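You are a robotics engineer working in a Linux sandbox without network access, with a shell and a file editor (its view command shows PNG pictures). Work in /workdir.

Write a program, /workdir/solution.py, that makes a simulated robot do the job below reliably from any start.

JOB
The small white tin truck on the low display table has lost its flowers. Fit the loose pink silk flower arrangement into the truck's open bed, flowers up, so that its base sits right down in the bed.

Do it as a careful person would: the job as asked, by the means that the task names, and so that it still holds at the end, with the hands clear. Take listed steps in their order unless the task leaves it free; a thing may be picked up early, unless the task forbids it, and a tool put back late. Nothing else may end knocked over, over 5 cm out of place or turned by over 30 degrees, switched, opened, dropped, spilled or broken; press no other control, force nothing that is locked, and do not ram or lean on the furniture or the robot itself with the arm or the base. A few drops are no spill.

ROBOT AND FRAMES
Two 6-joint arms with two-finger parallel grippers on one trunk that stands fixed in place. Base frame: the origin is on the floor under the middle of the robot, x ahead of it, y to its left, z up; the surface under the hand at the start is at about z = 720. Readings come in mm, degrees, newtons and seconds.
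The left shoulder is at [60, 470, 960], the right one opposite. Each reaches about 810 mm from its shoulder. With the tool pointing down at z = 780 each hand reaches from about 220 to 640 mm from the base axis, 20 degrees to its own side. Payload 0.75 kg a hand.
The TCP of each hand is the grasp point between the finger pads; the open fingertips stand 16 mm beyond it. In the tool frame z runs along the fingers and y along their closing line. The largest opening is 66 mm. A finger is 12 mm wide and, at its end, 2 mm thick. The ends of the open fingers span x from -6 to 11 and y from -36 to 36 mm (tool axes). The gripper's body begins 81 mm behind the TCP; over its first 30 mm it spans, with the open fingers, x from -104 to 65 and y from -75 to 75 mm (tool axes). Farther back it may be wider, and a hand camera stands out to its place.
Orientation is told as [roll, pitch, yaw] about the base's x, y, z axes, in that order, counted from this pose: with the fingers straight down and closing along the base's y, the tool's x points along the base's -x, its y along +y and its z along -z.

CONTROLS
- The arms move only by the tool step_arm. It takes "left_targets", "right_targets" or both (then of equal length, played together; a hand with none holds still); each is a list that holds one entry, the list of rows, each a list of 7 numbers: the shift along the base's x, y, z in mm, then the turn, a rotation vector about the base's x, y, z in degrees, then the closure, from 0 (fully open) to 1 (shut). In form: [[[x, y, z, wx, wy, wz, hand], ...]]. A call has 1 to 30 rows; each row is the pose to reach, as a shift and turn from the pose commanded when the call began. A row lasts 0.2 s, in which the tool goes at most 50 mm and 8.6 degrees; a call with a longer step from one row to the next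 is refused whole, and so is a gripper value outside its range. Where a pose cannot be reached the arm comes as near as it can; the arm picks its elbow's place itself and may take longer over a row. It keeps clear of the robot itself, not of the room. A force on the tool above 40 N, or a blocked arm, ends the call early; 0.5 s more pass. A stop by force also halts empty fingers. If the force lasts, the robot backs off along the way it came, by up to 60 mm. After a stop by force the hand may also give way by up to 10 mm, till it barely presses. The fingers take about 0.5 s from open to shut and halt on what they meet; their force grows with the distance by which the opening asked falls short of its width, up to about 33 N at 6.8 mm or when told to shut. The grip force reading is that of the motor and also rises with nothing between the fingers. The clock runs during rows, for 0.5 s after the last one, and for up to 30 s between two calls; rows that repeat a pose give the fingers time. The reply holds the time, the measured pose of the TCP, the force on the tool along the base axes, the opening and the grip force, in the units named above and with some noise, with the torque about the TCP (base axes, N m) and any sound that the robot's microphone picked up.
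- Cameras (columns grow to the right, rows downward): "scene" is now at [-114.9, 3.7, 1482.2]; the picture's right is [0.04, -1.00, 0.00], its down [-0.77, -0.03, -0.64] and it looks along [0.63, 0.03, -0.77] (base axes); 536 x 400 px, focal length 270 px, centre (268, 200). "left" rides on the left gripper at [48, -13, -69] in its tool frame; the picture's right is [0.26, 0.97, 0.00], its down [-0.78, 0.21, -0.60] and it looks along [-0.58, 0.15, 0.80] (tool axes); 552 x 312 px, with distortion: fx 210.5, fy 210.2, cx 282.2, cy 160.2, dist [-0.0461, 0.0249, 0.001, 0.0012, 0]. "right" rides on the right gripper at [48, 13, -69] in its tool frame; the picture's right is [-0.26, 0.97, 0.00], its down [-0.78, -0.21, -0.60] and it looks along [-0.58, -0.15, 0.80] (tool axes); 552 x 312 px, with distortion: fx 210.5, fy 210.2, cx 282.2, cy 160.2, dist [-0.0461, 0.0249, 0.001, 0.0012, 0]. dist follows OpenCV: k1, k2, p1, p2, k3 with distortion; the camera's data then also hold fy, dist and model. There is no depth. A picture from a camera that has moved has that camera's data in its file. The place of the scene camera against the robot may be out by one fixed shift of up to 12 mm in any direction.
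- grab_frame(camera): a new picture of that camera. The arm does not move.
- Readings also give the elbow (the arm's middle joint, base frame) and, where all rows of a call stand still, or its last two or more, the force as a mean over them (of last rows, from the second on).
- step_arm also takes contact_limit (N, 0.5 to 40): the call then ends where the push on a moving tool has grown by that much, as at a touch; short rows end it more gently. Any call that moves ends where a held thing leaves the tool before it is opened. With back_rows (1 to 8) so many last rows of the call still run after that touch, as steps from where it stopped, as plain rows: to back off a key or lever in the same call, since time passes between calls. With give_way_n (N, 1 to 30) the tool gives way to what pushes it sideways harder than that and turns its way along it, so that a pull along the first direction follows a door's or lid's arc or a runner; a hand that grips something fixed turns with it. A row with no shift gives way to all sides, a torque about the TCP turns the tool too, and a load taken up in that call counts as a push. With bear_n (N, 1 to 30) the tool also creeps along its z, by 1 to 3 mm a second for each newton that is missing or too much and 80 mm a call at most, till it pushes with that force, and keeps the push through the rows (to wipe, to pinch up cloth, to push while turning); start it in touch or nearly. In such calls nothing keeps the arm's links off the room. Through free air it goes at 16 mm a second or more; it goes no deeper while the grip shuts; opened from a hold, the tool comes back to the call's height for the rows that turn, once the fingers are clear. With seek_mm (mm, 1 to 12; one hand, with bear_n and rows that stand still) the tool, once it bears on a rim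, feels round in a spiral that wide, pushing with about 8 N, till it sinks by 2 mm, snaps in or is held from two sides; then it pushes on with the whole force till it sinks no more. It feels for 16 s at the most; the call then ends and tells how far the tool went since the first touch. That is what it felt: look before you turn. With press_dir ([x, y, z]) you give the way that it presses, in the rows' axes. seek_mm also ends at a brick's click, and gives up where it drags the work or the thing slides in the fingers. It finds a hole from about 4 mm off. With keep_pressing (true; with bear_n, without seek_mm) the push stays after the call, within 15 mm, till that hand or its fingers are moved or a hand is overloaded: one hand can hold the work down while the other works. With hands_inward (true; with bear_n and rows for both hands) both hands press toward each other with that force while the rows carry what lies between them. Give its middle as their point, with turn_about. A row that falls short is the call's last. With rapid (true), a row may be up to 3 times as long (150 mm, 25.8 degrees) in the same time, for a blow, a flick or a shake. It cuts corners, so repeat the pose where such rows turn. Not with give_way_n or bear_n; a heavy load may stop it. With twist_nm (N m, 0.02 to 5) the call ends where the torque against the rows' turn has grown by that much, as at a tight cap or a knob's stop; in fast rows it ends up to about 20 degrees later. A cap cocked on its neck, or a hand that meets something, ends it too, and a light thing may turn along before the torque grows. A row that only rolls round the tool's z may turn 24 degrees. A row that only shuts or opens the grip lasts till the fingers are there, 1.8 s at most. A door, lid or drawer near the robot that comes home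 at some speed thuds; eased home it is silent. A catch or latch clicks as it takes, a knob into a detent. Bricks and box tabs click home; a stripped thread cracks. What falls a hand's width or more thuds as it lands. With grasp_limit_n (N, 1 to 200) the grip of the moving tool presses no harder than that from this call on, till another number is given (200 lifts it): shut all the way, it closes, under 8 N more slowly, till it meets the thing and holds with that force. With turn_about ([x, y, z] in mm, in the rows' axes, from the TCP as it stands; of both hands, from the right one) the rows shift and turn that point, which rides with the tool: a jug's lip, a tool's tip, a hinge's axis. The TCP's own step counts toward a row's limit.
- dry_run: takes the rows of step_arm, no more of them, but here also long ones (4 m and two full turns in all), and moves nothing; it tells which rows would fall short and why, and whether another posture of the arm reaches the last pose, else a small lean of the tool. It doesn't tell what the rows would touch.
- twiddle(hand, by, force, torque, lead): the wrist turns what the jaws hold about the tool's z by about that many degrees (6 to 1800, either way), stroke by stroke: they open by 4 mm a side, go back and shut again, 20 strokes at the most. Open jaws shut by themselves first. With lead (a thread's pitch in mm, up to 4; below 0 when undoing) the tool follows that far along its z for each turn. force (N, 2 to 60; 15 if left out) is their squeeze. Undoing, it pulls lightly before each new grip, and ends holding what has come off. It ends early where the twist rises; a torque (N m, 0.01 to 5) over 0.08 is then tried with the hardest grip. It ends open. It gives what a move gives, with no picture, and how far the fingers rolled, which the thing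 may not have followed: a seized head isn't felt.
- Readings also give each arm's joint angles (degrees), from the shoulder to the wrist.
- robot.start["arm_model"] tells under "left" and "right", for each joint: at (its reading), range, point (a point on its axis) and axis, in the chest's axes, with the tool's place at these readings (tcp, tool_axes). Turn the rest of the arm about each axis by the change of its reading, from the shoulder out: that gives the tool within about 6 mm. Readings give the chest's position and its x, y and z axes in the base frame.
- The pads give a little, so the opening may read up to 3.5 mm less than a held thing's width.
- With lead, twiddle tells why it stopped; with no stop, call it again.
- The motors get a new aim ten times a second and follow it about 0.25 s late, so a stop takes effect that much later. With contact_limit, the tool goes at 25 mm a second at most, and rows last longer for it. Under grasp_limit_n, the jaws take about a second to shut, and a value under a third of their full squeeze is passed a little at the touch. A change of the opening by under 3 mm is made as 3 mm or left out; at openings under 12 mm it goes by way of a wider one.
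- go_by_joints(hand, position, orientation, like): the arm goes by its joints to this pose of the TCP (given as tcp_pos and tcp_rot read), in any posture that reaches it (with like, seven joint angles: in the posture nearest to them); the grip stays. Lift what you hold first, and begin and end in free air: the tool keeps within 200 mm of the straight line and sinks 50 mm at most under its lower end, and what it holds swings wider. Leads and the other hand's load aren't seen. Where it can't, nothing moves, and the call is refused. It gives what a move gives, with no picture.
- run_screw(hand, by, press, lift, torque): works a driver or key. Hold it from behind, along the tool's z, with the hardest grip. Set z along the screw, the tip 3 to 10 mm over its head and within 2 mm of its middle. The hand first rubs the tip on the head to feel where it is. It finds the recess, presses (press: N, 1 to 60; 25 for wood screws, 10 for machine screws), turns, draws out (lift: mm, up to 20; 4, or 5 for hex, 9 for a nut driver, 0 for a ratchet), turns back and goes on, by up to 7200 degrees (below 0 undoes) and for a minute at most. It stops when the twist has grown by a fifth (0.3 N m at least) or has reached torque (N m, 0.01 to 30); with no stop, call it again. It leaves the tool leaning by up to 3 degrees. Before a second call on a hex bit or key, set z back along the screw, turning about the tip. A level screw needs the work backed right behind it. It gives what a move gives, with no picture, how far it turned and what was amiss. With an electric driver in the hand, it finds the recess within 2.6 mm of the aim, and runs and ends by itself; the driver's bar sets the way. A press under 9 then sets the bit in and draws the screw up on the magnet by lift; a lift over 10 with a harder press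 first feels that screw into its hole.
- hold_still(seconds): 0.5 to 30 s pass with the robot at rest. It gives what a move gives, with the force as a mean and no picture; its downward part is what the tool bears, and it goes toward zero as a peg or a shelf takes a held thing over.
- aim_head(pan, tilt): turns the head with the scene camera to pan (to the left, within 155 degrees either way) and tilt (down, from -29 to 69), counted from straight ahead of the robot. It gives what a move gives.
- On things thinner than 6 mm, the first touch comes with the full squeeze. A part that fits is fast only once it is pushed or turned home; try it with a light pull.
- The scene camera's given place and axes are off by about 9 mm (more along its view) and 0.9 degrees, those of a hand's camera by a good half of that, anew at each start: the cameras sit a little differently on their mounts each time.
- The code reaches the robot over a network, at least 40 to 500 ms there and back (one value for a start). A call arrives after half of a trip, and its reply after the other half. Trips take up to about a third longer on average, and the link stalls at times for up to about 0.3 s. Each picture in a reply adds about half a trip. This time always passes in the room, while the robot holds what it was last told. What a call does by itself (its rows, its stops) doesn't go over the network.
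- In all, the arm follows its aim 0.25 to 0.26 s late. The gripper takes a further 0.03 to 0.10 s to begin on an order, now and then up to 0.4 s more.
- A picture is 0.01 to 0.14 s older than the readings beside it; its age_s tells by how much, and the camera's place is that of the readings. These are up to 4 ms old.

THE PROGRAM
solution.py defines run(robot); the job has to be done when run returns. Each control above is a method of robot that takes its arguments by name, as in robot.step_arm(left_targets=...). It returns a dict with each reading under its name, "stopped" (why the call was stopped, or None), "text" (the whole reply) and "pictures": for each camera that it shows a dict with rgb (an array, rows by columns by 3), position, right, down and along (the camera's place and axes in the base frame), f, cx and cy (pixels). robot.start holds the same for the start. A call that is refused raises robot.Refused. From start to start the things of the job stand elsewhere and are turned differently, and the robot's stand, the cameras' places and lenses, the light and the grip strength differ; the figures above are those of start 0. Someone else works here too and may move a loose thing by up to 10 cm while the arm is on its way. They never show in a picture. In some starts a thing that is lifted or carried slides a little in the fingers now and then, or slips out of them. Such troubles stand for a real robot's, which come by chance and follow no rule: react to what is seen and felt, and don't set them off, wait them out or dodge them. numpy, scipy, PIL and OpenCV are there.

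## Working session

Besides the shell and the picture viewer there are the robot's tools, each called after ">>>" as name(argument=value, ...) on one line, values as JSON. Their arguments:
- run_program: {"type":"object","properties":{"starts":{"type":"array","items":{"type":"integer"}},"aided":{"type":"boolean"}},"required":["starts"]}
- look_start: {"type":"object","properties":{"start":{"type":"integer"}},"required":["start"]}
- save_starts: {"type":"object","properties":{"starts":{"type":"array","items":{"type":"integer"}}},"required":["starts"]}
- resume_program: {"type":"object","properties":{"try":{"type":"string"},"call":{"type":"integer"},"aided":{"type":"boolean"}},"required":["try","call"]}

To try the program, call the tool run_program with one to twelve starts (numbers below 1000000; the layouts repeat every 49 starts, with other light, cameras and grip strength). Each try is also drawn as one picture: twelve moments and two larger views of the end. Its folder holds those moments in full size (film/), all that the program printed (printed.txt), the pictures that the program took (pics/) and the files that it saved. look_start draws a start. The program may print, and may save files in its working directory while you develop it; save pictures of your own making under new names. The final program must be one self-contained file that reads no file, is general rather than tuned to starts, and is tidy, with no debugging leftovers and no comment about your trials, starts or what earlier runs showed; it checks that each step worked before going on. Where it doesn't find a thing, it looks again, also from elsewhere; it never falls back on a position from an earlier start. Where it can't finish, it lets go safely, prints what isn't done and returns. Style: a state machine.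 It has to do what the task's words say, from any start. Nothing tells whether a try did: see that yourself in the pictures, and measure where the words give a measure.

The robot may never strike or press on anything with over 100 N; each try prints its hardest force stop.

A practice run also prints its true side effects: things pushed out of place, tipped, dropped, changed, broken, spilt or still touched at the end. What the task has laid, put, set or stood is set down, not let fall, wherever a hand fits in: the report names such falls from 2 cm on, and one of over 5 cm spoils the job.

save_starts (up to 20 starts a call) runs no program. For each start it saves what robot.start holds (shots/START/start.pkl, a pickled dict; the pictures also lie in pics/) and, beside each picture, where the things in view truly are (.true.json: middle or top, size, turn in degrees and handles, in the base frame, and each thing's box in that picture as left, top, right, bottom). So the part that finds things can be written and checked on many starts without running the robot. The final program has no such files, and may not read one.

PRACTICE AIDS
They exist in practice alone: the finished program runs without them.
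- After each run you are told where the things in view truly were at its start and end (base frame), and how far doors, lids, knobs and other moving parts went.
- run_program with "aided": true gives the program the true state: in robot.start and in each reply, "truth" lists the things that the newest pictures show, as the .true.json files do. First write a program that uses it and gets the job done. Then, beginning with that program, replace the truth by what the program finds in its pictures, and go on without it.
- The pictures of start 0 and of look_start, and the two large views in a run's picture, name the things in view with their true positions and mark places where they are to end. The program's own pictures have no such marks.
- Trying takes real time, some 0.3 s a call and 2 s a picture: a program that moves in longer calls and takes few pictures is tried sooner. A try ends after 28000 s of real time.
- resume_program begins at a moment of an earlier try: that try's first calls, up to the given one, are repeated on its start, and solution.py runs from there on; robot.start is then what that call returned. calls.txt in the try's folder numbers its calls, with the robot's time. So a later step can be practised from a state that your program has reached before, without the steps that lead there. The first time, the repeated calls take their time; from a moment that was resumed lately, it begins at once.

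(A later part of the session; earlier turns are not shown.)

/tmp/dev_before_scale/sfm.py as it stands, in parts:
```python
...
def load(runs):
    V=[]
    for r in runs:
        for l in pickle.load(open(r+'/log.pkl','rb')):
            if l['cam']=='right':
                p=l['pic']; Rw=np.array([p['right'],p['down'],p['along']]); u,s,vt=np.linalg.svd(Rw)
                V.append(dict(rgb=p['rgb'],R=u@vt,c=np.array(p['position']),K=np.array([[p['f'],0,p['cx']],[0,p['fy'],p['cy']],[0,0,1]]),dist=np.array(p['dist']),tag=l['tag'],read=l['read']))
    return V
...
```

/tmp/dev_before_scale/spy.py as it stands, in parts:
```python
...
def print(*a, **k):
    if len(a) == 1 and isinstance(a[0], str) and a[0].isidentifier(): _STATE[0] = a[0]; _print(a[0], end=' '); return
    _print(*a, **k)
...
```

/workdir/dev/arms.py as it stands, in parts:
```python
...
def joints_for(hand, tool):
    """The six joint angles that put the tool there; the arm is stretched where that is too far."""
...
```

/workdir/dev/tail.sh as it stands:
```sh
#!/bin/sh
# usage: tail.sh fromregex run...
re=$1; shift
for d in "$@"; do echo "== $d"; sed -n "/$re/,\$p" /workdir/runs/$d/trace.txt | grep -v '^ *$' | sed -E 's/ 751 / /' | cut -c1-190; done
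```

>>> run_program(starts=[16,27,9,4,2,11], aided=true)

```text
start 16: the program ran to its end; ended at 481 s after 273 calls; force stops 0; side effects: truck was pushed out of place; picture: runs/034_start16/film.png
truly, at the start (base frame, mm): small silk flower arrangement middle [315.0, -116.0, 793.0], turned 20.0 degrees; third top-shelf truck bed top [467.0, 100.0, 751.0], turned 0.0 degrees; third top-shelf truck rear wheels middle [458.0, 100.0, 747.0], turned to 0.0 degrees (shut 0.0, open 360.0); small tin truck middle [555.0, 100.0, 804.0], turned 0.0 degrees; third top-shelf truck front wheels middle [645.0, 100.0, 747.0], turned to 0.0 degrees (shut 0.0, open 360.0)
truly, at the end (base frame, mm): small silk flower arrangement middle [376.0, -23.0, 860.0], turned 76.0 degrees; third top-shelf truck front wheels middle [424.0, 153.0, 747.0], turned to -286.0 degrees (shut 0.0, open 360.0); small tin truck middle [403.0, 65.0, 804.0], turned 77.0 degrees; navy ceramic pumpkin middle [578.0, 518.0, 814.0], turned -93.0 degrees
truly, parts that move: third top-shelf truck rear wheels turns from 0 (shut) to 360 (open) degrees: 0 at the start, -465.2 to 151.3 on the way, -393.2 at the end; third top-shelf truck front wheels turns from 0 (shut) to 360 (open) degrees: 0 at the start, -289.7 to 154.7 on the way, -286 at the end
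Not done: the step 'look' keeps failing
survey11 look15 choose5 approach4 grasp3 stage2 enter12 tip_in14 wedge6 recover1

start 27: the program ran to its end; ended at 567 s after 229 calls; force stops 0; side effects: none; picture: runs/034_start27/film.png
truly, at the start (base frame, mm): small silk flower arrangement middle [329.0, -121.0, 793.0], turned 15.0 degrees; third top-shelf truck bed top [467.0, 100.0, 751.0], turned 0.0 degrees; third top-shelf truck rear wheels middle [458.0, 100.0, 747.0], turned to 0.0 degrees (shut 0.0, open 360.0); small tin truck middle [555.0, 100.0, 804.0], turned 0.0 degrees
truly, at the end (base frame, mm): small silk flower arrangement middle [484.0, 88.0, 859.0], turned 0.0 degrees; third top-shelf truck rear wheels middle [477.0, 100.0, 747.0], turned to 40.5 degrees (shut 0.0, open 360.0); small tin truck middle [574.0, 100.0, 804.0], turned 0.0 degrees; third top-shelf truck front wheels middle [664.0, 100.0, 747.0], turned to 40.4 degrees (shut 0.0, open 360.0); jar candle middle [784.0, 380.0, 1004.0], turned -92.0 degrees; candle lid middle [784.0, 380.0, 1059.0], turned -92.0 degrees
truly, parts that move: third top-shelf truck rear wheels turns from 0 (shut) to 360 (open) degrees: 0 at the start, -2.2 to 41.8 on the way, 40.5 at the end; third top-shelf truck front wheels turns from 0 (shut) to 360 (open) degrees: 0 at the start, -2.3 to 41.7 on the way, 40.4 at the end
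Not done: the step 'inspect' keeps failing
look14 choose14 approach14 enter6 tip_in6 wedge3 recover1 inspect15 press2

start 9: the program ran to its end; ended at 203 s after 102 calls; force stops 0; side effects: none; picture: runs/034_start9/film.png
truly, at the start (base frame, mm): small silk flower arrangement middle [459.0, -149.0, 793.0], turned 21.0 degrees; third top-shelf truck bed top [517.0, 50.0, 751.0], turned 0.0 degrees; third top-shelf truck rear wheels middle [508.0, 50.0, 747.0], turned to 0.0 degrees (shut 0.0, open 360.0); small tin truck middle [605.0, 50.0, 804.0], turned 0.0 degrees; third top-shelf truck front wheels middle [695.0, 50.0, 747.0], turned to 0.0 degrees (shut 0.0, open 360.0); navy ceramic pumpkin middle [628.0, 468.0, 814.0], turned -93.0 degrees
truly, at the end (base frame, mm): small silk flower arrangement middle [520.0, 57.0, 825.0], turned -2.0 degrees; navy ceramic pumpkin middle [628.0, 468.0, 814.0], turned -93.0 degrees
truly, parts that move: third top-shelf truck rear wheels turns from 0 (shut) to 360 (open) degrees: 0 at the start, 0 to 20.1 on the way, 5.6 at the end; third top-shelf truck front wheels turns from 0 (shut) to 360 (open) degrees: 0 at the start, 0 to 20 on the way, 7.6 at the end
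look5 choose5 approach5 grasp5 lift3 carry_over2 recover2 align2 enter2 finish1

start 4: the program ran to its end; ended at 297 s after 162 calls; force stops 0; side effects: none; picture: runs/034_start4/film.png
truly, at the start (base frame, mm): small silk flower arrangement middle [412.0, -213.0, 793.0], turned -19.0 degrees; third top-shelf truck bed top [467.0, 50.0, 751.0], turned 0.0 degrees; third top-shelf truck rear wheels middle [458.0, 50.0, 747.0], turned to 0.0 degrees (shut 0.0, open 360.0); small tin truck middle [555.0, 50.0, 804.0], turned 0.0 degrees; boxwood sprig middle [747.0, -227.0, 740.0], turned 0.0 degrees
truly, at the end (base frame, mm): small silk flower arrangement middle [463.0, 71.0, 825.0], turned -6.0 degrees; navy ceramic pumpkin middle [578.0, 468.0, 814.0], turned -93.0 degrees
truly, parts that move: third top-shelf truck rear wheels turns from 0 (shut) to 360 (open) degrees: 0 at the start, -13.3 to 27.6 on the way, -13.3 at the end; third top-shelf truck front wheels turns from 0 (shut) to 360 (open) degrees: 0 at the start, -6.8 to 28.9 on the way, -6.8 at the end
look4 choose4 approach4 grasp4 stage2 align2 enter9 tip_in8 wedge7 finish1

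start 2: the program ran to its end; ended at 461 s after 242 calls; force stops 0; side effects: truck was pushed out of place; picture: runs/034_start2/film.png
truly, at the start (base frame, mm): small silk flower arrangement middle [349.0, -147.0, 793.0], turned 4.0 degrees; third top-shelf truck bed top [517.0, 100.0, 751.0], turned 0.0 degrees; small tin truck middle [605.0, 100.0, 804.0], turned 0.0 degrees
truly, at the end (base frame, mm): small silk flower arrangement middle [425.0, 128.0, 859.0], turned -3.0 degrees; third top-shelf truck rear wheels middle [421.0, 118.0, 747.0], turned to -170.7 degrees (shut 0.0, open 360.0); small tin truck middle [518.0, 112.0, 804.0], turned -3.0 degrees; third top-shelf truck front wheels middle [607.0, 106.0, 747.0], turned to -188.5 degrees (shut 0.0, open 360.0)
truly, parts that move: third top-shelf truck rear wheels turns from 0 (shut) to 360 (open) degrees: 0 at the start, -170.7 to 20.6 on the way, -170.7 at the end; third top-shelf truck front wheels turns from 0 (shut) to 360 (open) degrees: 0 at the start, -188.5 to 0.1 on the way, -188.5 at the end
Not done: the step 'look' keeps failing
look15 choose14 approach14 grasp3 lift2 recover1 align2 enter11 tip_in11 wedge9 inspect11

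start 11: the program ran to its end; ended at 412 s after 202 calls; force stops 0; side effects: none; picture: runs/034_start11/film.png
truly, at the start (base frame, mm): small silk flower arrangement middle [288.0, -67.0, 793.0], turned -72.0 degrees; third top-shelf truck bed top [467.0, 100.0, 751.0], turned 0.0 degrees; third top-shelf truck rear wheels middle [458.0, 100.0, 747.0], turned to 0.0 degrees (shut 0.0, open 360.0); small tin truck middle [555.0, 100.0, 804.0], turned 0.0 degrees
truly, at the end (base frame, mm): small silk flower arrangement middle [462.0, 122.0, 825.0], turned -13.0 degrees; navy ceramic pumpkin middle [578.0, 518.0, 814.0], turned -93.0 degrees
truly, parts that move: third top-shelf truck rear wheels turns from 0 (shut) to 360 (open) degrees: 0 at the start, -229.9 to 27.5 on the way, 0.8 at the end; third top-shelf truck front wheels turns from 0 (shut) to 360 (open) degrees: 0 at the start, -184.2 to 49.1 on the way, 46.6 at the end
look3 choose3 approach3 grasp3 lift2 carry_over2 align4 enter12 tip_in10 wedge10 lower2 inspect4 press2 finish1
```

```bash
cd /workdir/runs; ../dev/tail.sh '^enter' 034_start16 | head -64 | cut -c1-165; ../dev/tail.sh '^enter' 034_start4 | cut -c1-165
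```

```text
== 034_start16
enter@94 >-1.5,81.0,-1.5 e[1 2 -1] fz-1 #14r T106 H10.2 [-1.2 0.3 78.3 -2.4 0.5 0.5] RL[80 77] true [-1 1 78] B[467 100 0] g8.3 
tip_in@98 >-4.0,74.5,-3.0 e[1 2 0] fz4 #15r T95 H12.5 [-1.9 -0.8 77.5 -1.3 -0.8 0.0] RL[78 77] true [0 0 75] B[471 100 0] g8.3 
    >-4.0,73.5,-3.0 e[2 3 5] fz2 #16r T108 H9.3 [-1.6 -0.4 77.2 -3.4 -0.6 -0.1] RL[79 75] true [-0 -0 76] B[471 100 0] g8.3 
    >-4.0,72.5,-3.0 e[-0 2 -1] fz-3 #17r T101 H11.6 [-2.2 -1.6 71.4 -3.5 -0.2 0.1] RL[74 69] true [-2 -2 71] B[470 100 0] g8.3 
wedge@107 >2.5,71.1,-2.0 e[-0 0 0] fz-1 #18r T96 H11.0 [-2.0 -0.3 70.8 -3.6 0.4 0.2] RL[73 69] true [-1 -0 71] B[468 100 0] g8.3 
    >3.5,70.0,-1.0 e[-0 0 1] fz-2 #19r T104 H11.9 [-1.2 0.4 72.7 -1.6 -0.4 0.1] RL[74 72] true [-0 0 72] B[469 101 0] g8.3 
    >2.0,64.5,-0.3 e[2 2 4] fz2 #20r T92 H11.7 [-2.2 -1.1 72.3 -2.2 -3.7 0.3] RL[73 70] true [-1 -1 71] B[479 101 0] g8.3 
enter@117 >-1.5,81.0,-1.5 e[1 3 -1] fz-3 #21r T103 H8.9 [-1.6 0.3 79.1 -1.2 -0.5 0.8] RL[80 78] true [-0 2 77] B[478 103 -1] g8.3 
tip_in@121 >-4.0,74.5,-3.0 e[2 3 2] fz1 #22r T107 H8.9 [-2.3 0.4 76.4 -2.8 -0.3 0.4] RL[78 75] true [-2 2 75] B[478 103 -1] g8.3 
    >-4.0,73.5,-3.0 e[2 1 1] fz2 #23r T95 H10.5 [-2.8 0.4 76.6 -1.1 -1.7 -0.1] RL[77 76] true [-1 2 75] B[481 103 -1] g8.3 
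    >-4.0,72.5,-3.0 e[5 1 3] fz8 #24r T101 H8.9 [-3.2 -0.6 77.7 -1.8 -2.3 0.4] RL[78 76] true [-2 1 75] B[489 103 -1] g8.5 
enter@130 >-1.5,81.0,-1.5 e[1 3 -2] fz-4 #25r T97 H10.1 [-3.1 -1.3 77.5 -3.5 0.3 0.3] RL[80 75] true [-1 -0 76] B[488 103 -1] g8.3 
tip_in@133 >-4.0,74.5,-3.0 e[3 1 2] fz5 #26r T101 H9.8 [-3.0 -2.6 76.6 -3.1 -0.6 0.3] RL[78 75] true [-1 -2 75] B[490 103 -1] g8.3 
    >-4.0,73.5,-3.0 e[-0 1 0] fz1 #27r T98 H7.9 [-3.8 -4.0 74.5 -3.2 0.0 0.2] RL[77 73] true [-2 -3 72] B[489 103 -1] g8.3 
wedge@139 >2.5,73.0,-2.0 e[-2 3 -6] fz0 #28r T96 H9.2 [-1.8 -2.8 70.0 -6.0 -4.1 -0.5] RL[73 66] true [0 -2 68] B[492 103 -1] g8.3 
    >3.5,69.7,-1.0 e[0 0 1] fz-2 #29r T86 H10.6 [-1.2 -0.5 72.0 -3.1 -1.9 -0.4] RL[74 70] true [-1 0 71] B[494 103 -1] g8.3 
    >2.0,64.5,-0.3 e[0 1 3] fz-1 #30r T89 H9.7 [-1.3 -1.0 72.4 -1.9 -5.1 -0.2] RL[73 70] true [-0 -0 71] B[502 103 -1] g8.3 
enter@149 >-1.5,81.0,-1.5 e[1 3 -3] fz-4 #31r T99 H9.0 [-2.0 -0.9 77.1 -1.5 -0.4 0.5] RL[78 76] true [-0 1 76] B[500 105 -2] g8.3 
tip_in@153 >-4.0,74.5,-3.0 e[2 3 1] fz4 #32r T96 H9.1 [-1.8 1.5 76.5 -2.0 -1.2 0.7] RL[78 75] true [-1 3 75] B[501 105 -2] g8.3 
    >-4.0,73.5,-3.0 e[2 3 2] fz0 #33r T90 H10.0 [-2.8 0.2 76.5 -2.3 -1.3 0.4] RL[78 75] true [-1 2 75] B[503 105 -2] g8.3 
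    >-4.0,72.5,-3.0 e[2 3 4] fz0 #34r T81 H9.0 [-2.1 0.4 75.6 -2.8 -1.2 0.1] RL[77 74] true [-1 2 75] B[505 105 -2] g8.3 
enter@162 >-1.5,81.0,-1.5 e[0 2 -3] fz-6 #35r T92 H8.9 [-3.8 0.1 80.3 -0.8 -0.4 0.3] RL[81 80] true [-2 2 78] B[503 106 -2] g8.3 
tip_in@165 >-4.0,74.5,-3.0 e[1 4 3] fz4 #36r T89 H10.0 [-3.8 -0.1 78.0 -2.6 -0.9 0.3] RL[79 76] true [-2 2 75] B[505 106 -2] g8.3 
    >-4.0,73.5,-3.0 e[2 3 4] fz6 #37r T87 H10.0 [-3.4 0.0 77.5 -2.9 -1.1 0.3] RL[79 76] true [-2 2 76] B[508 106 -2] g8.3 
    >-4.0,72.5,-3.0 e[3 4 4] fz1 #38r T88 H9.1 [-3.1 0.2 76.9 -3.1 -1.0 -0.0] RL[79 75] true [-2 1 76] B[511 106 -2] g8.3 
enter@175 >-1.5,81.0,-1.5 e[0 3 -3] fz-5 #39r T86 H9.8 [-4.4 -0.8 79.5 -2.1 0.1 1.0] RL[81 78] true [-2 1 77] B[510 106 -2] g8.3 
tip_in@179 >-4.0,74.5,-3.0 e[1 3 3] fz5 #40r T81 H9.1 [-3.5 -0.3 78.0 -3.0 -1.1 0.3] RL[80 76] true [-2 1 76] B[512 106 -2] g8.3 
    >-4.0,73.5,-3.0 e[2 4 4] fz1 #41r T85 H8.2 [-3.4 -0.3 77.3 -3.3 -1.1 0.1] RL[79 75] true [-2 2 76] B[514 105 -2] g8.3 
    >-4.0,72.5,-3.0 e[1 3 4] fz1 #42r T82 H9.0 [-4.1 -1.2 77.2 -3.0 -1.1 0.3] RL[79 75] true [-2 1 75] B[516 105 -2] g8.5 
enter@188 >-1.5,81.0,-1.5 e[0 3 -3] fz-2 #43r T81 H8.2 [-4.9 -1.1 79.1 -2.0 -0.0 0.5] RL[80 78] true [-1 3 76] B[515 105 -2] g8.3 
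tip_in@191 >-4.0,74.5,-3.0 e[-1 2 3] fz4 #44r T82 H8.1 [-4.0 -0.7 77.9 -3.0 -1.7 0.3] RL[80 76] true [-2 2 76] B[519 105 -2] g8.3 
    >-4.0,73.5,-3.0 e[0 4 4] fz-1 #45r T79 H8.1 [-4.7 -1.2 78.9 -3.0 -1.2 0.1] RL[81 77] true [-2 2 76] B[520 105 -2] g8.3 
    >-4.0,72.5,-3.0 e[1 3 6] fz2 #46r T79 H7.1 [-4.8 -1.2 78.2 -3.6 -1.2 0.2] RL[80 76] true [-2 2 76] B[523 105 -2] g8.5 
enter@201 >-1.5,81.0,-1.5 e[-0 3 -2] fz-5 #47r T80 H7.8 [-5.8 -2.0 78.3 -2.6 0.5 0.2] RL[80 77] true [-3 2 76] B[522 105 -2] g8.3 
tip_in@204 >-4.0,74.5,-3.0 e[-2 2 2] fz5 #48r T81 H8.0 [-4.2 -1.2 76.2 -3.5 -2.3 0.1] RL[78 74] true [-2 1 76] B[526 105 -2] g8.3 
    >-4.0,73.5,-3.0 e[-0 3 2] fz0 #49r T75 H7.1 [-4.4 -1.2 78.1 -2.1 -1.1 0.4] RL[79 77] true [-1 2 75] B[525 105 -2] g8.3 
    >-4.0,72.5,-3.0 e[0 2 4] fz3 #50r T76 H8.0 [-2.8 0.4 77.1 -3.5 -3.6 0.3] RL[79 74] true [-1 2 76] B[533 105 -2] g8.5 
enter@214 >-1.5,81.0,-1.5 e[1 3 -3] fz-6 #51r T82 H7.1 [-3.1 -0.2 77.1 -2.4 0.2 1.0] RL[79 76] true [-1 1 76] B[530 105 -2] g8.3 
tip_in@218 >-4.0,74.5,-3.0 e[0 3 2] fz7 #52r T77 H6.4 [-9.2 -7.3 74.6 -4.5 2.0 -0.0] RL[78 72] true [-5 -1 75] B[530 105 -2] g8.5 
wedge@221 >2.5,73.0,-2.0 e[-2 0 1] fz-0 #53r T75 H7.3 [-3.1 -2.4 77.9 -2.5 -2.2 1.9] RL[79 76] true [-0 1 76] B[531 110 -3] g8.3 
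tip_in@224 >-4.0,74.5,-3.0 e[-0 3 3] fz-2 #54r T79 H7.1 [-3.0 -0.6 77.1 -3.5 -1.5 1.0] RL[79 75] true [-1 1 76] B[533 110 -3] g8.3 
    >-4.0,73.5,-3.0 e[-0 2 2] fz-3 #55r T81 H7.1 [-2.3 0.6 76.0 -2.7 -1.3 1.1] RL[77 74] true [-1 1 75] B[533 110 -3] g8.3 
    >-4.0,72.5,-3.0 e[1 4 3] fz-2 #56r T73 H7.1 [-0.3 2.2 74.4 -3.5 -1.4 0.9] RL[76 72] true [-1 -0 76] B[534 110 -3] g8.3 
wedge@234 >2.5,73.0,-2.0 e[-0 1 0] fz-4 #57r T83 H7.5 [-2.3 2.4 74.8 -1.6 -0.3 0.1] RL[76 74] true [-3 2 75] B[531 110 -3] g8.3 
    >3.5,70.0,-1.0 e[-2 -0 1] fz2 #58r T75 H7.1 [-2.4 1.3 75.8 -1.1 -4.7 0.4] RL[76 74] true [-1 3 75] B[536 110 -3] g8.5 
    >2.0,64.5,-0.3 e[-2 2 7] fz7 #59r T80 H7.9 [-3.8 -0.8 77.7 -1.3 -4.5 0.4] RL[78 76] true [-1 2 75] B[539 110 -3] g8.5 
tip_in@243 >-4.0,74.5,-3.0 e[-12 6 5] fz8 #60r T80 H8.1 [-1.4 1.2 78.2 -5.0 -4.9 0.6] RL[81 74] true [-1 2 77] B[535 110 -3] g8.5 
    >-4.0,73.5,-3.0 e[-22 12 1] fz5 #61r T88 H8.7 [-1.8 -0.1 79.2 -5.9 -5.0 0.3] RL[82 75] true [-1 1 78] B[519 111 -3] g8.5 
    >-4.0,72.5,-3.0 e[-22 12 3] fz8 #62r T101 H10.0 [-1.8 -0.1 79.2 -6.7 -4.9 0.4] RL[83 74] true [-1 1 78] B[503 112 -3] g8.3 
enter@254 >-1.5,81.0,-1.5 e[-23 14 -7] fz-1 #63r T101 H9.3 [-1.4 0.1 78.8 -5.7 -5.6 0.7] RL[82 74] true [-0 1 78] B[488 115 -4] g8.5 
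tip_in@259 >-4.0,74.5,-3.0 e[-25 12 -1] fz5 #64r T111 H11.7 [-1.4 0.3 78.9 -5.4 -5.3 0.6] RL[82 75] true [-1 2 78] B[471 116 -4] g8.5 
    >-4.0,73.5,-3.0 e[-21 10 1] fz14 #65r T105 H12.8 [-0.8 1.2 78.3 -4.8 -5.3 0.3] RL[81 74] true [-1 2 77] B[458 117 -4] g8.5 
    >-4.0,72.5,-3.0 e[-25 14 2] fz17 #66r T101 H10.2 [-0.7 0.9 79.2 -6.5 -5.3 0.5] RL[82 74] g8.3 
enter@272 >-1.5,81.0,-1.5 e[-25 16 -18] fz0 #67r T85 H10.0 [1.0 -1.1 68.7 -8.2 -7.4 0.8] RL[73 62] true [1 -2 69] B[439 119 -4] g8.5 
tip_in@276 >-4.0,68.4,-3.0 e[-28 15 -8] fz8 #68r T84 H7.0 [1.5 -2.9 66.8 -10.9 -7.2 -0.3] RL[73 59] true [2 -4 67] B[427 116 -2] g8.8 
wedge@281 >2.5,66.5,-2.0 e[-32 11 -4] fz8 #69r T80 H10.5 [-0.0 -2.5 69.4 -11.6 -5.0 -0.3] RL[76 61] true [-0 -3 69] B[410 113 3] g9.5 
    >3.5,69.1,-1.0 e[-27 2 2] fz9 #70r T86 H8.9 [-1.1 -0.2 74.2 -8.1 -3.2 -0.0] RL[79 69] true [-1 -1 74] B[396 108 10] g9.9 
    >2.0,64.5,-0.3 e[-19 -8 5] fz6 #71r T53 H10.6 [-0.9 -1.7 70.5 -5.0 -1.7 -0.6] RL[73 67] true [-1 -3 70] B[385 101 20] g9.7 
enter@296 >-1.5,81.0,-1.5 e[-11 -6 -3] fz-2 #72r T-3 #73r T65 H11.9 [-0.9 -1.1 78.7 4.4 -0.1 2.0] RL[76 81] true [-0 1 77] B[369 111 29] g8.5 
tip_in@305 >-4.0,74.5,-3.0 e[-39 33 3] fz16 #74r T80 H3.7 #75r T5 #76r T109 H8.2 [1.6 -1.7 71.6 -9.0 -6.3 1.6] RL[76 65] true [2 -1 72] B[350 152 33] g8.5 
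wedge@321 >2.5,71.3,-2.0 e[-52 42 -9] fz11 #77r T109 H2.4 #78r T60 H2.1 #79r T77 H2.9 #80r T84 H3.0 #81r T73 H2.0 UNSEEN true [-8 31 72] y2 t23 B[337 167 761 34] g11
recover@347 g11.0> 
look@353 #82l F4.6 #83l F4.0 #84l F3.3 true [-7 -5 74] y-1 t6 B[332 188 26] 
== 034_start4
enter@112 >-1.5,81.0,-1.5 e[2 1 8] fz7 #14r T110 H8.7 [-1.2 2.3 87.6 -0.8 0.0 0.6] RL[88 87] true [0 3 88] B[470 50 0] g8.6 
align@116 #15r T109 H8.1 [-1.1 2.5 87.6 -0.8 0.0 0.7] RL[88 87] true [-1 3 88] B[470 50 0] g8.6 
    e[-1 1 -4] fz-4 #16r T107 H11.4 [-0.3 -0.1 92.8 0.1 0.3 0.3] RL[93 93] true [-0 0 92] B[470 50 0] g8.3 
enter@121 >-1.5,81.0,-1.5 e[1 1 -3] fz-1 #17r T105 H8.9 [-3.2 -0.0 78.5 -0.9 0.4 0.5] RL[79 78] true [-2 1 76] B[469 50 0] g8.3 
tip_in@125 >-4.0,74.5,-3.0 e[1 1 -2] fz-2 #18r T109 H7.9 [-2.2 -2.1 71.6 -3.5 -0.0 0.4] RL[74 69] true [-1 -2 71] B[469 50 0] g8.3 
wedge@128 >2.5,71.3,-2.0 e[-1 -0 2] fz-3 #19r T108 H8.0 [-2.8 -0.8 74.6 -2.9 0.1 0.2] RL[76 73] true [-2 1 73] B[468 50 0] g8.3 
    >3.5,70.0,-1.0 e[-1 -1 3] fz-1 #20r T112 H8.9 [-3.5 -1.9 72.6 -2.8 0.3 0.4] RL[74 71] true [-2 -0 71] B[468 51 0] g8.3 
    >2.0,64.5,-0.3 e[1 0 5] fz0 #21r T109 H8.6 [-2.1 -0.0 71.8 -2.0 -2.7 0.4] RL[73 70] true [-2 -0 71] B[475 51 0] g8.3 
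enter@138 >-1.5,81.0,-1.5 e[0 1 -2] fz-4 #22r T116 H7.7 [-2.6 -0.8 79.3 -1.5 -0.3 0.0] RL[80 78] true [-2 0 78] B[472 51 0] g8.3 
tip_in@141 >-4.0,74.5,-3.0 e[1 2 -2] fz-0 #23r T108 H7.0 [-2.4 -2.2 72.1 -3.1 0.2 0.2] RL[74 70] true [-1 -2 71] B[471 51 0] g8.3 
wedge@145 >2.5,71.8,-2.0 e[-2 0 -0] fz-3 #24r T105 H8.0 [-2.2 -0.3 71.4 -3.2 -0.3 0.1] RL[73 69] true [-2 0 71] B[467 52 -1] g8.3 
    >3.5,70.0,-1.0 e[-1 0 1] fz-2 #25r T104 H10.0 [-1.5 0.2 72.6 -1.6 -0.4 0.3] RL[74 72] true [-1 0 72] B[468 54 -1] g8.3 
    >2.0,64.5,-0.3 e[0 0 5] fz1 #26r T96 H10.5 [-1.8 -1.2 72.3 -1.6 -3.0 0.1] RL[73 71] true [-1 -1 71] B[474 54 -1] g8.3 
enter@154 >-1.5,81.0,-1.5 e[0 2 -1] fz-4 #27r T110 H8.9 [-2.8 0.1 80.3 -0.7 -0.2 -0.2] RL[81 80] true [-2 1 78] B[471 55 -1] g8.3 
tip_in@158 >-4.0,74.5,-3.0 e[1 2 3] fz3 #28r T113 H9.1 [-1.8 1.0 75.8 -2.5 -1.0 0.1] RL[77 74] true [-1 1 75] B[472 55 -1] g8.3 
    >-4.0,73.5,-3.0 e[2 3 2] fz-0 #29r T102 H9.7 [-1.5 0.6 75.3 -2.6 -0.7 -0.2] RL[77 74] true [-1 -0 75] B[472 55 -1] g8.3 
    >-4.0,72.5,-3.0 e[1 2 2] fz3 #30r T100 H8.0 [-2.4 -1.2 75.6 -2.5 -0.5 0.2] RL[77 74] true [-2 -2 74] B[471 55 -1] g8.3 
enter@168 >-1.5,81.0,-1.5 e[-1 2 -2] fz-4 #31r T110 H6.7 [-3.9 -3.4 78.9 -2.8 0.4 -0.2] RL[81 77] true [-1 -1 79] B[467 55 -1] g8.3 
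tip_in@171 >-4.0,74.5,-3.0 e[-0 0 -0] fz9 #32r T109 H10.9 [-2.0 0.4 76.2 -1.0 -1.8 -0.1] RL[77 75] true [-1 1 75] B[471 55 -1] g8.3 
    >-4.0,73.5,-3.0 e[2 0 -0] fz8 #33r T102 H9.8 [-0.9 1.2 75.1 -1.5 -4.9 0.2] RL[75 73] true [-1 1 75] B[480 54 -1] g8.6 
wedge@177 >2.5,73.0,-2.0 e[0 2 3] fz-0 #34r T108 H8.0 [-1.5 1.3 75.4 -3.3 -0.6 -0.2] RL[77 73] true [-0 1 76] B[477 54 -1] g8.6 
    >3.5,70.0,-1.0 e[-1 1 4] fz-0 #35r T104 H7.8 [-1.4 1.4 75.0 -2.4 -0.6 -0.1] RL[76 73] true [-1 1 75] B[475 54 -1] g8.6 
    >2.0,64.5,-0.3 e[1 1 8] fz3 #36r T106 H8.8 [-2.2 0.9 75.4 -0.6 -1.1 -0.2] RL[76 75] true [-1 2 74] B[475 54 -1] g8.6 
enter@188 >-1.5,81.0,-1.5 e[1 2 -5] fz-5 #37r T107 H8.1 [-1.9 1.1 74.8 -1.8 -0.1 -0.0] RL[76 74] true [-1 1 75] B[473 55 -1] g8.6 
tip_in@192 >-4.0,74.5,-3.0 e[1 4 1] fz2 #38r T114 H8.4 [-2.2 -0.6 76.2 -3.1 -0.3 -0.2] RL[78 74] true [-2 -1 75] B[472 55 -1] g8.6 
    >-4.0,73.5,-3.0 e[-0 3 0] fz2 #39r T108 H8.1 [-2.5 -1.4 73.6 -3.4 0.1 0.2] RL[76 71] true [-2 -2 73] B[469 55 -1] g8.3 
wedge@198 >2.5,73.0,-2.0 e[-0 0 0] fz1 #40r T107 H8.5 [-1.6 0.4 73.4 -3.3 -0.2 0.1] RL[75 71] true [-1 0 73] B[468 55 -1] g8.3 
    >3.5,70.0,-1.0 e[-2 2 1] fz-2 #41r T105 H9.6 [-2.9 -0.9 72.4 -2.5 0.1 0.4] RL[74 71] true [-2 -1 71] B[468 57 -2] g8.3 
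    >2.0,64.5,-0.3 e[-0 2 5] fz3 #42r T111 H10.4 [-1.9 -0.6 71.7 -2.6 -2.5 0.1] RL[73 70] true [-1 -0 71] B[473 57 -2] g8.3 
enter@207 >-1.5,81.0,-1.5 e[-1 4 -2] fz-5 #43r T105 H9.0 [-3.2 -0.6 79.8 -1.7 -0.1 0.4] RL[81 79] true [-2 1 78] B[470 58 -3] g8.3 
tip_in@211 >-4.0,74.5,-3.0 e[-0 3 2] fz3 #44r T110 H10.4 [-1.9 1.8 75.3 -2.4 -1.6 0.1] RL[77 74] true [-1 2 75] B[472 58 -3] g8.3 
    >-4.0,73.5,-3.0 e[-0 4 1] fz-2 #45r T105 H7.9 [-1.9 1.8 75.3 -2.4 -1.1 0.3] RL[77 74] true [-1 2 75] B[470 58 -3] g8.3 
    >-4.0,72.5,-3.0 e[0 4 2] fz-2 #46r T110 H8.4 [-1.9 1.7 74.5 -2.6 -1.0 0.2] RL[76 73] true [-2 1 75] B[471 58 -3] g8.3 
wedge@221 >2.5,73.0,-2.0 e[-0 2 1] fz-3 #47r T109 H7.7 [-2.5 0.6 76.1 -2.7 -0.9 0.3] RL[78 74] true [-1 1 75] B[470 59 -3] g8.3 
    >3.5,70.0,-1.0 e[-2 1 5] fz-1 #48r T112 H9.1 [-3.2 0.4 76.0 -1.8 -0.6 0.3] RL[77 75] true [-1 2 75] B[469 60 -3] g8.3 
    >2.0,64.5,-0.3 e[-1 0 10] fz2 #49r T117 H8.6 [-1.8 2.2 74.9 -0.7 -2.1 0.1] RL[75 74] true [-1 2 74] B[473 60 -3] g8.3 
enter@230 >-1.5,81.0,-1.5 e[-1 4 -1] fz-5 #50r T116 H8.3 [-2.7 0.6 80.0 -2.2 -1.0 0.4] RL[81 78] true [-2 1 79] B[471 60 -3] g8.3 
tip_in@234 >-4.0,74.5,-3.0 e[2 2 3] fz5 #51r T112 H9.0 [-1.4 -3.0 77.0 -3.5 -0.5 0.2] RL[79 75] true [-1 -2 76] B[471 60 -3] g8.3 
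    >-4.0,73.5,-3.0 e[0 2 1] fz4 #52r T111 H9.9 [-2.8 -3.1 74.5 -3.6 -0.2 0.2] RL[77 72] true [-2 -2 74] B[470 60 -3] g8.3 
wedge@240 >2.5,73.0,-2.0 e[-1 1 -0] fz-2 #53r T114 H9.2 [-1.1 0.8 72.5 -2.7 -0.1 0.6] RL[74 71] true [-1 -0 73] B[467 63 -4] g8.3 
    >3.5,70.0,-1.0 e[-3 2 0] fz-4 #54r T115 H8.7 [-1.7 0.0 72.1 -0.9 -0.4 0.6] RL[73 71] true [-2 1 71] B[467 66 -5] g8.3 
    >2.0,64.5,-0.3 e[-1 0 5] fz4 #55r T111 H9.1 [-1.7 -0.6 69.9 -1.3 -0.4 0.3] RL[71 69] true [-1 1 69] B[468 66 -5] g8.3 
enter@249 >-1.5,81.0,-1.5 e[-3 4 -8] fz-8 #56r T117 H8.9 [-2.5 -1.6 69.6 -1.6 0.2 0.6] RL[71 69] true [1 1 71] B[463 69 -6] g8.3 
tip_in@253 >-4.0,69.3,-3.0 e[-3 3 -2] fz0 #57r T115 H9.9 [-1.8 0.0 68.5 -2.5 0.8 0.5] RL[70 67] true [-1 0 68] B[466 70 -6] g8.3 
wedge@256 
lower@256 >0.0,57.5,0.0 e[-3 2 7] fz4 #58r T102 H10.2 [-1.3 -0.1 64.9 -1.2 -0.7 0.2] RL[65 64] true [-0 -0 65] B[467 70 -6] g8.3 
    g8.3> e[-4 3 1] fz-9 
inspect@266 #59r T106 H4.9 H9.7 H9.7 H9.7 [-1.7 0.0 64.2 -1.0 -0.6 0.4] RL[65 63] true [-1 0 64] B[468 70 -6] g65.9 
press@266 e[-0 2 7] fz-8 e[-1 1 -1] fz5 e[-2 -1 -2] fz8 #60r T65 H10.1 H10.1 [-0.7 0.9 31.8 0.1 -0.3 -0.0] RL[32 32] true [-1 1 32] B[461 71 -6] g0.0 
    e[-1 0 -7] fz-7 
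inspect@286 #61r T68 H10.1 H10.1 H3.8 H10.1 [-0.5 1.2 31.5 0.1 -0.4 -0.0] RL[31 31] true [-0 1 32] B[461 71 -6] g0.0 
finish@286 
```

```bash
cd /workdir; cat > dev/tmv.py <<'EOF'
import sys,glob; sys.path.insert(0,'dev')
from lib import *
np.set_printoptions(precision=2,suppress=True,linewidth=200)
for d in sys.argv[1:]:
    M=pickle.load(open(f'runs/{d}/moves.pkl','rb')); print(d); n=0
    for m in M:
        if m['hand']=='left' and m['state'] in ('align','enter','tip_in','wedge') and n<26:
            q0=joints_for('left',m['start']); qg=joints_for('left',m['goals'][-1]); q1=joints_for('left',m['end']); n+=1
            fm=lambda v:' '.join('%5.2f'%x for x in v)
            print('%-6s'%m['state'],'d',fm(qg-q0),'| e',fm(q1-qg),'| l0',fm(m['lead0']))
EOF
python3 dev/tmv.py 034_start16 034_start4
```

```text
034_start16
align  d -1.61  3.41  1.66 -1.68 -5.16  0.09 | e -0.12 -0.20  0.74  0.25 -0.47 -0.36 | l0 -0.10 -1.15  0.55 -0.15 -0.30  0.20
align  d  0.02  0.19 -0.55 -0.60  0.27  0.57 | e -0.06  0.13  0.18  0.32 -0.06 -0.18 | l0 -0.10  1.15 -0.19 -0.15  0.17  0.20
enter  d -0.46 -0.58  3.78  0.40 -4.85  0.30 | e -0.20  0.01  0.16 -0.10  0.10  0.29 | l0  0.13  1.02 -0.55 -0.15  0.30  0.20
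tip_in d  0.15  0.14  0.82 -0.10 -1.84 -0.01 | e -0.11 -0.18  0.31 -0.56 -0.25 -0.21 | l0 -0.02 -1.16  0.39  0.25 -0.40 -0.09
tip_in d -0.67 -0.37  1.35  2.19 -1.85 -1.29 | e -0.26 -0.83  0.43 -0.43 -0.14 -0.21 | l0  0.33  0.14  0.24  0.41 -0.05  0.05
tip_in d  0.47  1.00 -0.87  0.04  0.56  0.47 | e -0.18 -0.27  0.55  0.08 -0.41  0.09 | l0  0.04 -0.32  0.12  0.58 -0.16  0.01
wedge  d  0.25  0.52 -1.05 -0.85  1.77  0.13 | e  0.02 -0.12  0.13 -0.12 -0.09  0.27 | l0  0.40  1.42 -1.10  0.07  0.71  0.11
wedge  d  0.99  1.26 -2.03 -2.36  2.70  1.11 | e -0.07 -0.43  0.59  0.05 -0.75 -0.01 | l0  0.20  1.27 -0.68 -0.03  0.39 -0.07
wedge  d  0.36  1.36 -0.78 -0.67  0.73  0.35 | e -0.19 -0.58  0.34 -0.50 -0.42  0.39 | l0  0.29  1.58 -1.14 -0.20  1.05  0.21
enter  d -1.38  1.80 -6.03  4.21  6.64 -4.59 | e -0.21 -0.02  0.30 -0.23 -0.11  0.04 | l0  0.41  1.73 -0.89  0.35  0.72 -0.19
tip_in d -0.55 -0.74  2.16  1.96 -2.63 -1.61 | e -0.29 -0.54  0.49 -0.38 -0.29  0.10 | l0 -0.01  1.17 -0.85  0.38  0.41 -0.24
tip_in d  0.30  0.34 -0.03  0.44 -0.32 -0.22 | e -0.12 -0.40  0.61 -0.63 -1.04 -0.04 | l0  0.07 -0.61  0.06  0.53 -0.01 -0.30
tip_in d -1.20  0.32 -0.01  3.39 -0.64 -2.22 | e -0.36 -0.21 -0.08 -0.51 -0.73 -0.40 | l0  0.34  1.55 -0.83  0.78  0.74 -0.16
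enter  d -0.78  1.42 -3.70  2.21  4.06 -2.25 | e -0.21 -0.28  0.83 -0.36 -0.65  0.53 | l0  0.14  1.36 -0.35  0.66  0.43  0.20
tip_in d  0.70  0.35  0.05 -0.74 -0.25  0.66 | e -0.27 -0.13  0.02 -0.19 -0.45  0.14 | l0 -0.01  1.43 -1.38  0.51  0.95 -0.73
tip_in d  0.01  0.56 -0.49  0.50  0.43 -0.47 | e  0.01 -0.34  0.57 -0.37 -0.43  0.17 | l0  0.49  1.28 -0.30  0.04  0.15  0.06
wedge  d  0.11 -0.13  0.38 -0.97  0.55  0.16 | e -0.12  0.21  0.74  0.06 -0.25  0.19 | l0  0.21  1.49 -1.12  0.52  0.73 -0.37
wedge  d  0.29  5.39 -10.53 -0.41 11.53 -0.33 | e  0.04 -0.36  0.44 -0.20 -0.52  0.20 | l0  0.34  0.17 -0.19 -0.21  0.55  0.01
wedge  d  0.57  3.37 -4.86 -0.65  4.91  0.49 | e -0.13 -0.94  1.04 -0.05 -1.03 -0.06 | l0  0.18  1.51 -0.99  0.05  0.82 -0.40
enter  d -1.66  4.27 -10.19  3.58  9.74 -2.94 | e -0.17 -0.19  0.87 -0.35 -0.70 -0.08 | l0  0.35  2.09 -1.59 -0.10  1.33  0.26
tip_in d -0.47 -1.05  2.34  1.48 -2.07 -1.10 | e -0.20 -0.57  0.81 -0.33 -0.72  0.17 | l0 -0.05  1.34 -1.42  0.50  1.00 -0.12
tip_in d -0.31  0.56 -0.55  1.59  0.17 -1.23 | e -0.22 -0.44  0.35 -0.37 -0.26  0.14 | l0 -0.02 -0.58 -0.26  0.48  0.42 -0.37
tip_in d -0.38  0.98 -1.10  1.44  0.59 -1.04 | e -0.16 -0.77  0.66 -0.54 -0.47  0.12 | l0  0.00  1.59 -0.90  0.52  0.56 -0.34
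enter  d  0.50  2.09 -4.97 -0.24  4.67  0.35 | e -0.07 -0.24  0.94 -0.25 -0.70 -0.07 | l0 -0.06  1.92 -1.21  0.69  0.77 -0.32
tip_in d -0.80 -1.02  2.98  2.02 -3.07 -1.35 | e -0.25 -0.99  1.17 -0.33 -0.82 -0.30 | l0  0.29  1.39 -1.49  0.10  1.00  0.27
tip_in d -0.19  1.07 -1.11  0.98  0.49 -0.63 | e -0.29 -1.02  1.10 -0.20 -0.86 -0.13 | l0  0.03 -0.16 -0.62  0.48  0.52  0.10
034_start4
align  d -1.70  2.81  3.57 -0.69 -6.22 -0.55 | e -0.08 -0.84  1.08  0.52 -0.58 -0.41 | l0 -0.22 -1.15  0.55 -0.05 -0.30  0.20
align  d  0.01  0.60 -0.50 -0.83  0.04  0.48 | e -0.10 -0.12  0.57 -0.06 -0.21 -0.43 | l0 -0.14  1.15 -0.53 -0.15  0.28  0.20
enter  d -0.42 -0.37  3.50  0.29 -4.74  1.35 | e -0.08 -0.96  0.41 -0.72 -0.49  0.01 | l0  0.07  1.15 -0.55 -0.09  0.30  0.20
align  d  0.19  0.67 -2.87  0.43  2.57 -1.62 | e -0.03  0.16  0.37  0.14 -0.14 -0.12 | l0 -0.14 -0.19  0.14  0.87  0.19  0.19
enter  d -0.09 -0.87  4.17 -0.43 -4.70  1.40 | e -0.03  0.35 -0.07 -0.28  0.19  0.14 | l0  0.22  0.99 -0.55  0.01  0.30 -0.08
tip_in d -0.43 -0.93  2.92  0.30 -4.11  0.27 | e -0.15  0.09  0.14 -0.17 -0.10  0.33 | l0 -0.19 -1.50  0.62  0.13 -0.49  0.06
wedge  d  0.22  0.25 -0.65 -0.41  1.59 -0.66 | e  0.09 -0.36  0.23 -0.20 -0.15  0.42 | l0 -0.07 -1.24  0.41  0.32 -0.20 -0.13
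wedge  d  0.39  1.00 -0.98 -1.12  1.55  0.11 | e -0.01 -0.41  0.27  0.26 -0.46  0.05 | l0  0.13  1.09 -0.78  0.05  0.45 -0.62
wedge  d  0.62  1.73 -1.49 -1.61  1.82  0.24 | e -0.01 -0.60  0.13 -0.38 -0.17  0.34 | l0  0.23  1.56 -0.82 -0.41  0.76  0.15
enter  d -0.93  0.75 -4.35  4.67  4.50 -5.04 | e -0.11  0.07  0.19 -0.03 -0.05  0.04 | l0  0.23  1.75 -0.68  0.23  0.47 -0.14
tip_in d -0.27 -0.51  1.91  0.86 -2.50  0.13 | e -0.26  0.03  0.29  0.07 -0.36  0.05 | l0 -0.11  1.08 -0.74  0.18  0.35 -0.24
wedge  d  0.40 -0.27  0.41 -0.94  0.75  0.33 | e  0.13 -0.38  0.73 -0.07 -0.48  0.40 | l0  0.04 -1.18  0.26  0.08  0.06  0.15
wedge  d  0.30  1.45 -2.53 -0.56  3.02 -0.54 | e -0.01 -0.54  0.70  0.05 -0.65 -0.05 | l0  0.09 -0.77 -0.18 -0.08  0.78 -0.20
wedge  d  0.15  1.37 -0.96 -0.30  0.84 -0.32 | e  0.01 -0.83  0.55 -0.32 -0.55  0.35 | l0  0.23  1.69 -1.25 -0.20  0.95 -0.15
enter  d -1.21  0.72 -4.17  4.48  4.46 -4.44 | e -0.16 -0.11  0.44  0.04 -0.24 -0.37 | l0  0.21  1.98 -1.10  0.17  0.85 -0.55
tip_in d -0.51 -1.03  3.13  1.30 -3.90  0.20 | e -0.18 -0.59  0.56 -0.24 -0.40  0.16 | l0 -0.06  1.26 -0.99  0.11  0.54  0.17
tip_in d -0.08  0.61 -0.84  1.51  0.32 -0.89 | e -0.30 -0.54  0.60 -0.27 -0.33 -0.44 | l0 -0.04 -0.56 -0.01  0.39  0.10  0.04
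tip_in d  0.15  0.54 -0.53  0.90  0.14  0.03 | e -0.10 -0.46  0.39 -0.48 -0.08  0.03 | l0  0.08  1.69 -1.15  0.42  0.63  0.24
enter  d  0.39  0.47 -2.19  0.04  2.80 -0.43 | e -0.07 -0.33  0.94  0.01 -0.64  0.11 | l0  0.32  1.61 -0.94  0.63  0.38  0.17
tip_in d  0.02  0.35  0.48 -0.59 -1.10  0.75 | e  0.12 -0.26  0.60 -0.42 -0.68 -0.12 | l0  0.29  1.48 -1.49  0.14  0.94 -0.31
tip_in d -1.13 -0.10  0.37  3.59 -1.07 -2.21 | e  0.01 -0.09  0.35 -0.74 -0.73 -0.37 | l0  0.10  1.41 -0.05  0.27  0.38  0.32
wedge  d -2.53  1.86 -4.31  6.80  4.71 -5.99 | e -0.07 -0.74  0.84 -0.40 -0.71  0.11 | l0 -0.23  0.70  0.20  0.89  0.43  0.17
wedge  d  0.92  1.70 -2.36 -1.59  2.89  1.40 | e  0.03 -0.85  0.80 -0.16 -0.62 -0.02 | l0 -0.15  1.89 -1.39  0.55  1.01 -0.31
wedge  d  0.88  2.13 -2.02 -1.25  2.03  1.17 | e -0.15 -1.20  0.64 -0.22 -0.64 -0.25 | l0  0.19  2.00 -1.35  0.01  0.92  0.22
enter  d -0.49 -0.25 -0.89  1.86  1.11 -0.96 | e -0.10  0.21  0.49 -0.38 -0.44  0.09 | l0  0.37  2.35 -1.19  0.07  0.94  0.45
tip_in d  0.15 -0.56  1.19  0.76 -1.49  0.13 | e -0.19 -0.46  0.56 -0.60 -0.04 -0.07 | l0 -0.12 -0.70 -1.04  0.53  0.74 -0.29
```

```bash
cd /workdir/runs; ../dev/tail.sh '^lower' 034_start27 | head -34 | cut -c1-165; ../dev/tail.sh '^recover' 034_start2 | grep -vE '^(    |enter|tip_in|wedge)' | head -30 | cut -c1-165; ../dev/tail.sh '^lift' 034_start9 | cut -c1-165
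```

```text
== 034_start27
== 034_start2
recover@70 g0.0> 
look@75 #8l F12.2 true [-113 -162 0] y-14 t0 B[517 100 0] 
choose@77 left True -19 15 
approach@80 #9l true [-113 -162 0] y-14 t0 B[517 100 0] 
grasp@81 gap 8.6 
lift@87 gap 8.6 
carry_over@88 gap 8.6 
align@91 #10r T89 H8.4 [-15.5 -6.7 127.1 -1.6 0.1 0.2] RL[128 126] true [-15 -6 126] B[517 100 0] g8.6 
align@120 #18r T97 H9.3 [-4.8 -2.2 93.9 -1.8 -4.9 -1.8] RL[94 92] true [-6 -2 93] B[518 100 0] g8.6 
lower@300 g8.8> e[-0 -10 4] fz-5 
inspect@308 #70r T63 H3.0 H4.0 H10.6 H4.2 [2.8 -1.0 64.5 -11.5 -7.8 0.1] RL[71 56] true [1 -4 68] B[430 117 -3] g65.8 
approach@308 #71l F3.9 true [-9 11 66] y0 t13 B[430 117 -3] 
look@317 #72l F17.0 true [-9 11 66] y0 t13 B[430 117 -3] 
choose@321 left True -19 10 
inspect@324 #73r T92 H3.0 H3.2 H7.7 H3.4 [1.1 -3.5 69.2 -10.2 -7.7 0.2] RL[74 62] true [1 -2 67] B[430 117 -3] g65.8 
approach@327 #74l F4.9 true [-9 11 66] y0 t13 B[430 117 -3] 
look@333 #75l F15.0 true [-9 11 66] y0 t13 B[430 117 -3] 
choose@336 left True -19 10 
inspect@339 #76r T88 H3.5 H4.9 H7.8 H3.6 [1.5 -2.6 68.3 -9.8 -7.7 0.2] RL[73 61] true [1 -2 67] B[430 117 -3] g65.8 
approach@341 #77l F3.4 true [-9 11 66] y0 t13 B[430 117 -3] 
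look@347 #78l F14.7 true [-9 11 66] y0 t13 B[430 117 -3] 
choose@351 left True -19 10 
inspect@354 #79r T91 H2.0 H2.2 H8.4 H3.2 [1.5 -2.5 67.9 -10.1 -7.6 0.4] RL[73 60] true [1 -2 67] B[430 117 -3] g65.8 
approach@355 #80l F3.7 true [-9 11 66] y0 t13 B[430 117 -3] 
look@361 #81l F17.5 true [-9 11 66] y0 t13 B[430 117 -3] 
choose@365 left True -19 10 
inspect@368 #82r T90 H3.7 H3.7 H6.8 H3.4 [1.1 -3.4 68.8 -9.8 -7.6 0.3] RL[74 62] true [1 -1 67] B[430 117 -3] g65.8 
approach@369 #83l F3.9 true [-9 11 66] y0 t13 B[430 117 -3] 
look@377 #84l F16.4 true [-9 11 66] y0 t13 B[430 117 -3] 
== 034_start9
lift@82 gap 9.9 
carry_over@83 [STOP: stopped in row 1 (left hand): the held thing left the tool; the commanded pose is now the ] 
recover@84 g0.0> 
look@89 #9l F11.8 true [-131 -155 0] y-15 t0 B[517 50 0] 
choose@91 left True -19 26 
approach@94 #10l true [-131 -155 0] y-15 t0 B[517 50 0] 
grasp@97 gap 8.2 
lift@102 [STOP: stopped in row 3 (left hand): the held thing left the tool; the commanded pose is now the ] 
recover@104 g0.0> 
look@109 #11l F11.1 true [-134 -151 0] y-14 t0 B[517 50 0] 
choose@111 left True -19 20 
approach@113 #12l true [-134 -151 0] y-14 t0 B[517 50 0] 
grasp@115 gap 8.6 
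lift@122 gap 8.2 
carry_over@123 gap 8.2 
align@126 #13r T108 H10.1 [-19.7 -11.3 130.2 -1.5 1.1 2.7] RL[131 129] true [-20 -11 129] B[517 50 0] g8.2 
    e[-0 3 1] fz4 #14r T106 H11.3 [-1.2 0.8 97.2 -0.6 0.5 0.1] RL[98 97] true [-1 1 96] B[517 50 0] g8.2 
enter@133 >-1.5,81.0,-1.5 e[3 2 7] fz11 #15r T105 H9.2 [-4.7 2.2 88.5 -0.4 0.2 -0.1] RL[89 88] true [-4 3 87] B[524 50 0] g8.2 
align@138 #16r T107 H9.0 [-5.0 1.7 88.5 -0.5 0.2 -0.1] RL[89 88] true [-4 3 87] B[524 50 0] g8.2 
    e[-1 2 -3] fz-5 #17r T110 H13.3 [0.8 3.4 93.0 1.1 -0.1 -0.5] RL[92 94] true [2 5 91] B[523 50 0] g8.2 
    e[3 -0 -0] fz-3 #18r T108 H11.7 [1.7 -1.3 96.1 -0.1 -0.3 -0.1] RL[96 96] true [1 0 94] B[527 50 0] g8.2 
enter@147 >-1.5,81.0,-1.5 e[2 2 -4] fz0 #19r T105 H10.0 [-3.0 0.3 76.9 -1.6 0.4 0.4] RL[78 76] true [-1 1 75] B[524 50 0] g8.2 
tip_in@152 >-4.0,74.5,-3.0 e[-0 1 -1] fz0 #20r T94 H8.9 [-2.6 -2.7 71.6 -3.9 0.6 0.4] RL[74 69] true [-3 -3 71] B[522 50 0] g8.2 
wedge@155 >2.5,71.3,-2.0 e[0 -0 1] fz-7 #21r T95 H9.0 [-2.7 -0.3 72.8 -2.5 0.2 0.1] RL[74 71] true [-2 -1 72] B[520 51 0] g8.2 
    >3.5,70.0,-1.0 e[-1 0 2] fz-2 #22r T106 H8.0 [-2.1 -0.7 72.2 -1.6 -0.0 0.9] RL[73 71] true [-1 0 72] B[519 53 -1] g8.2 
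    >2.0,64.5,-0.3 e[-1 -1 4] fz1 #23r T92 H9.8 [-1.2 0.4 67.8 -0.7 -0.4 0.3] RL[68 67] true [-0 0 68] B[519 54 -1] g8.2 
lower@166 >0.0,56.8,0.0 e[2 0 3] fz-1 #24r T96 H8.9 [-3.0 -0.7 63.2 0.9 -0.4 0.5] RL[63 64] true [-0 1 60] B[522 54 -1] g8.2 
    >0.0,52.2,0.0 e[1 0 4] fz1 #25r T93 H10.7 [-2.7 -0.2 53.3 -0.8 -0.3 0.3] RL[54 53] true [-2 0 53] B[522 55 -2] g8.2 
    >0.0,42.3,0.0 e[1 1 3] fz1 #26r T73 H12.5 [-2.2 0.4 47.1 0.4 -0.6 0.2] RL[47 47] true [-1 1 45] B[521 56 -2] g8.2 
    >0.0,36.1,0.0 e[0 1 -0] fz6 #27r T64 H12.3 [-2.5 -0.5 33.5 -1.0 -0.1 0.2] RL[34 33] true [-3 -1 34] B[520 57 -2] g8.2 
    g8.2> e[1 0 4] fz-7 
inspect@191 #28r T65 H11.5 H11.5 H11.5 H11.5 [-3.3 -1.3 33.4 -0.4 0.2 0.3] RL[34 33] true [-2 -0 32] B[519 57 -2] g66.0 
finish@191 
```

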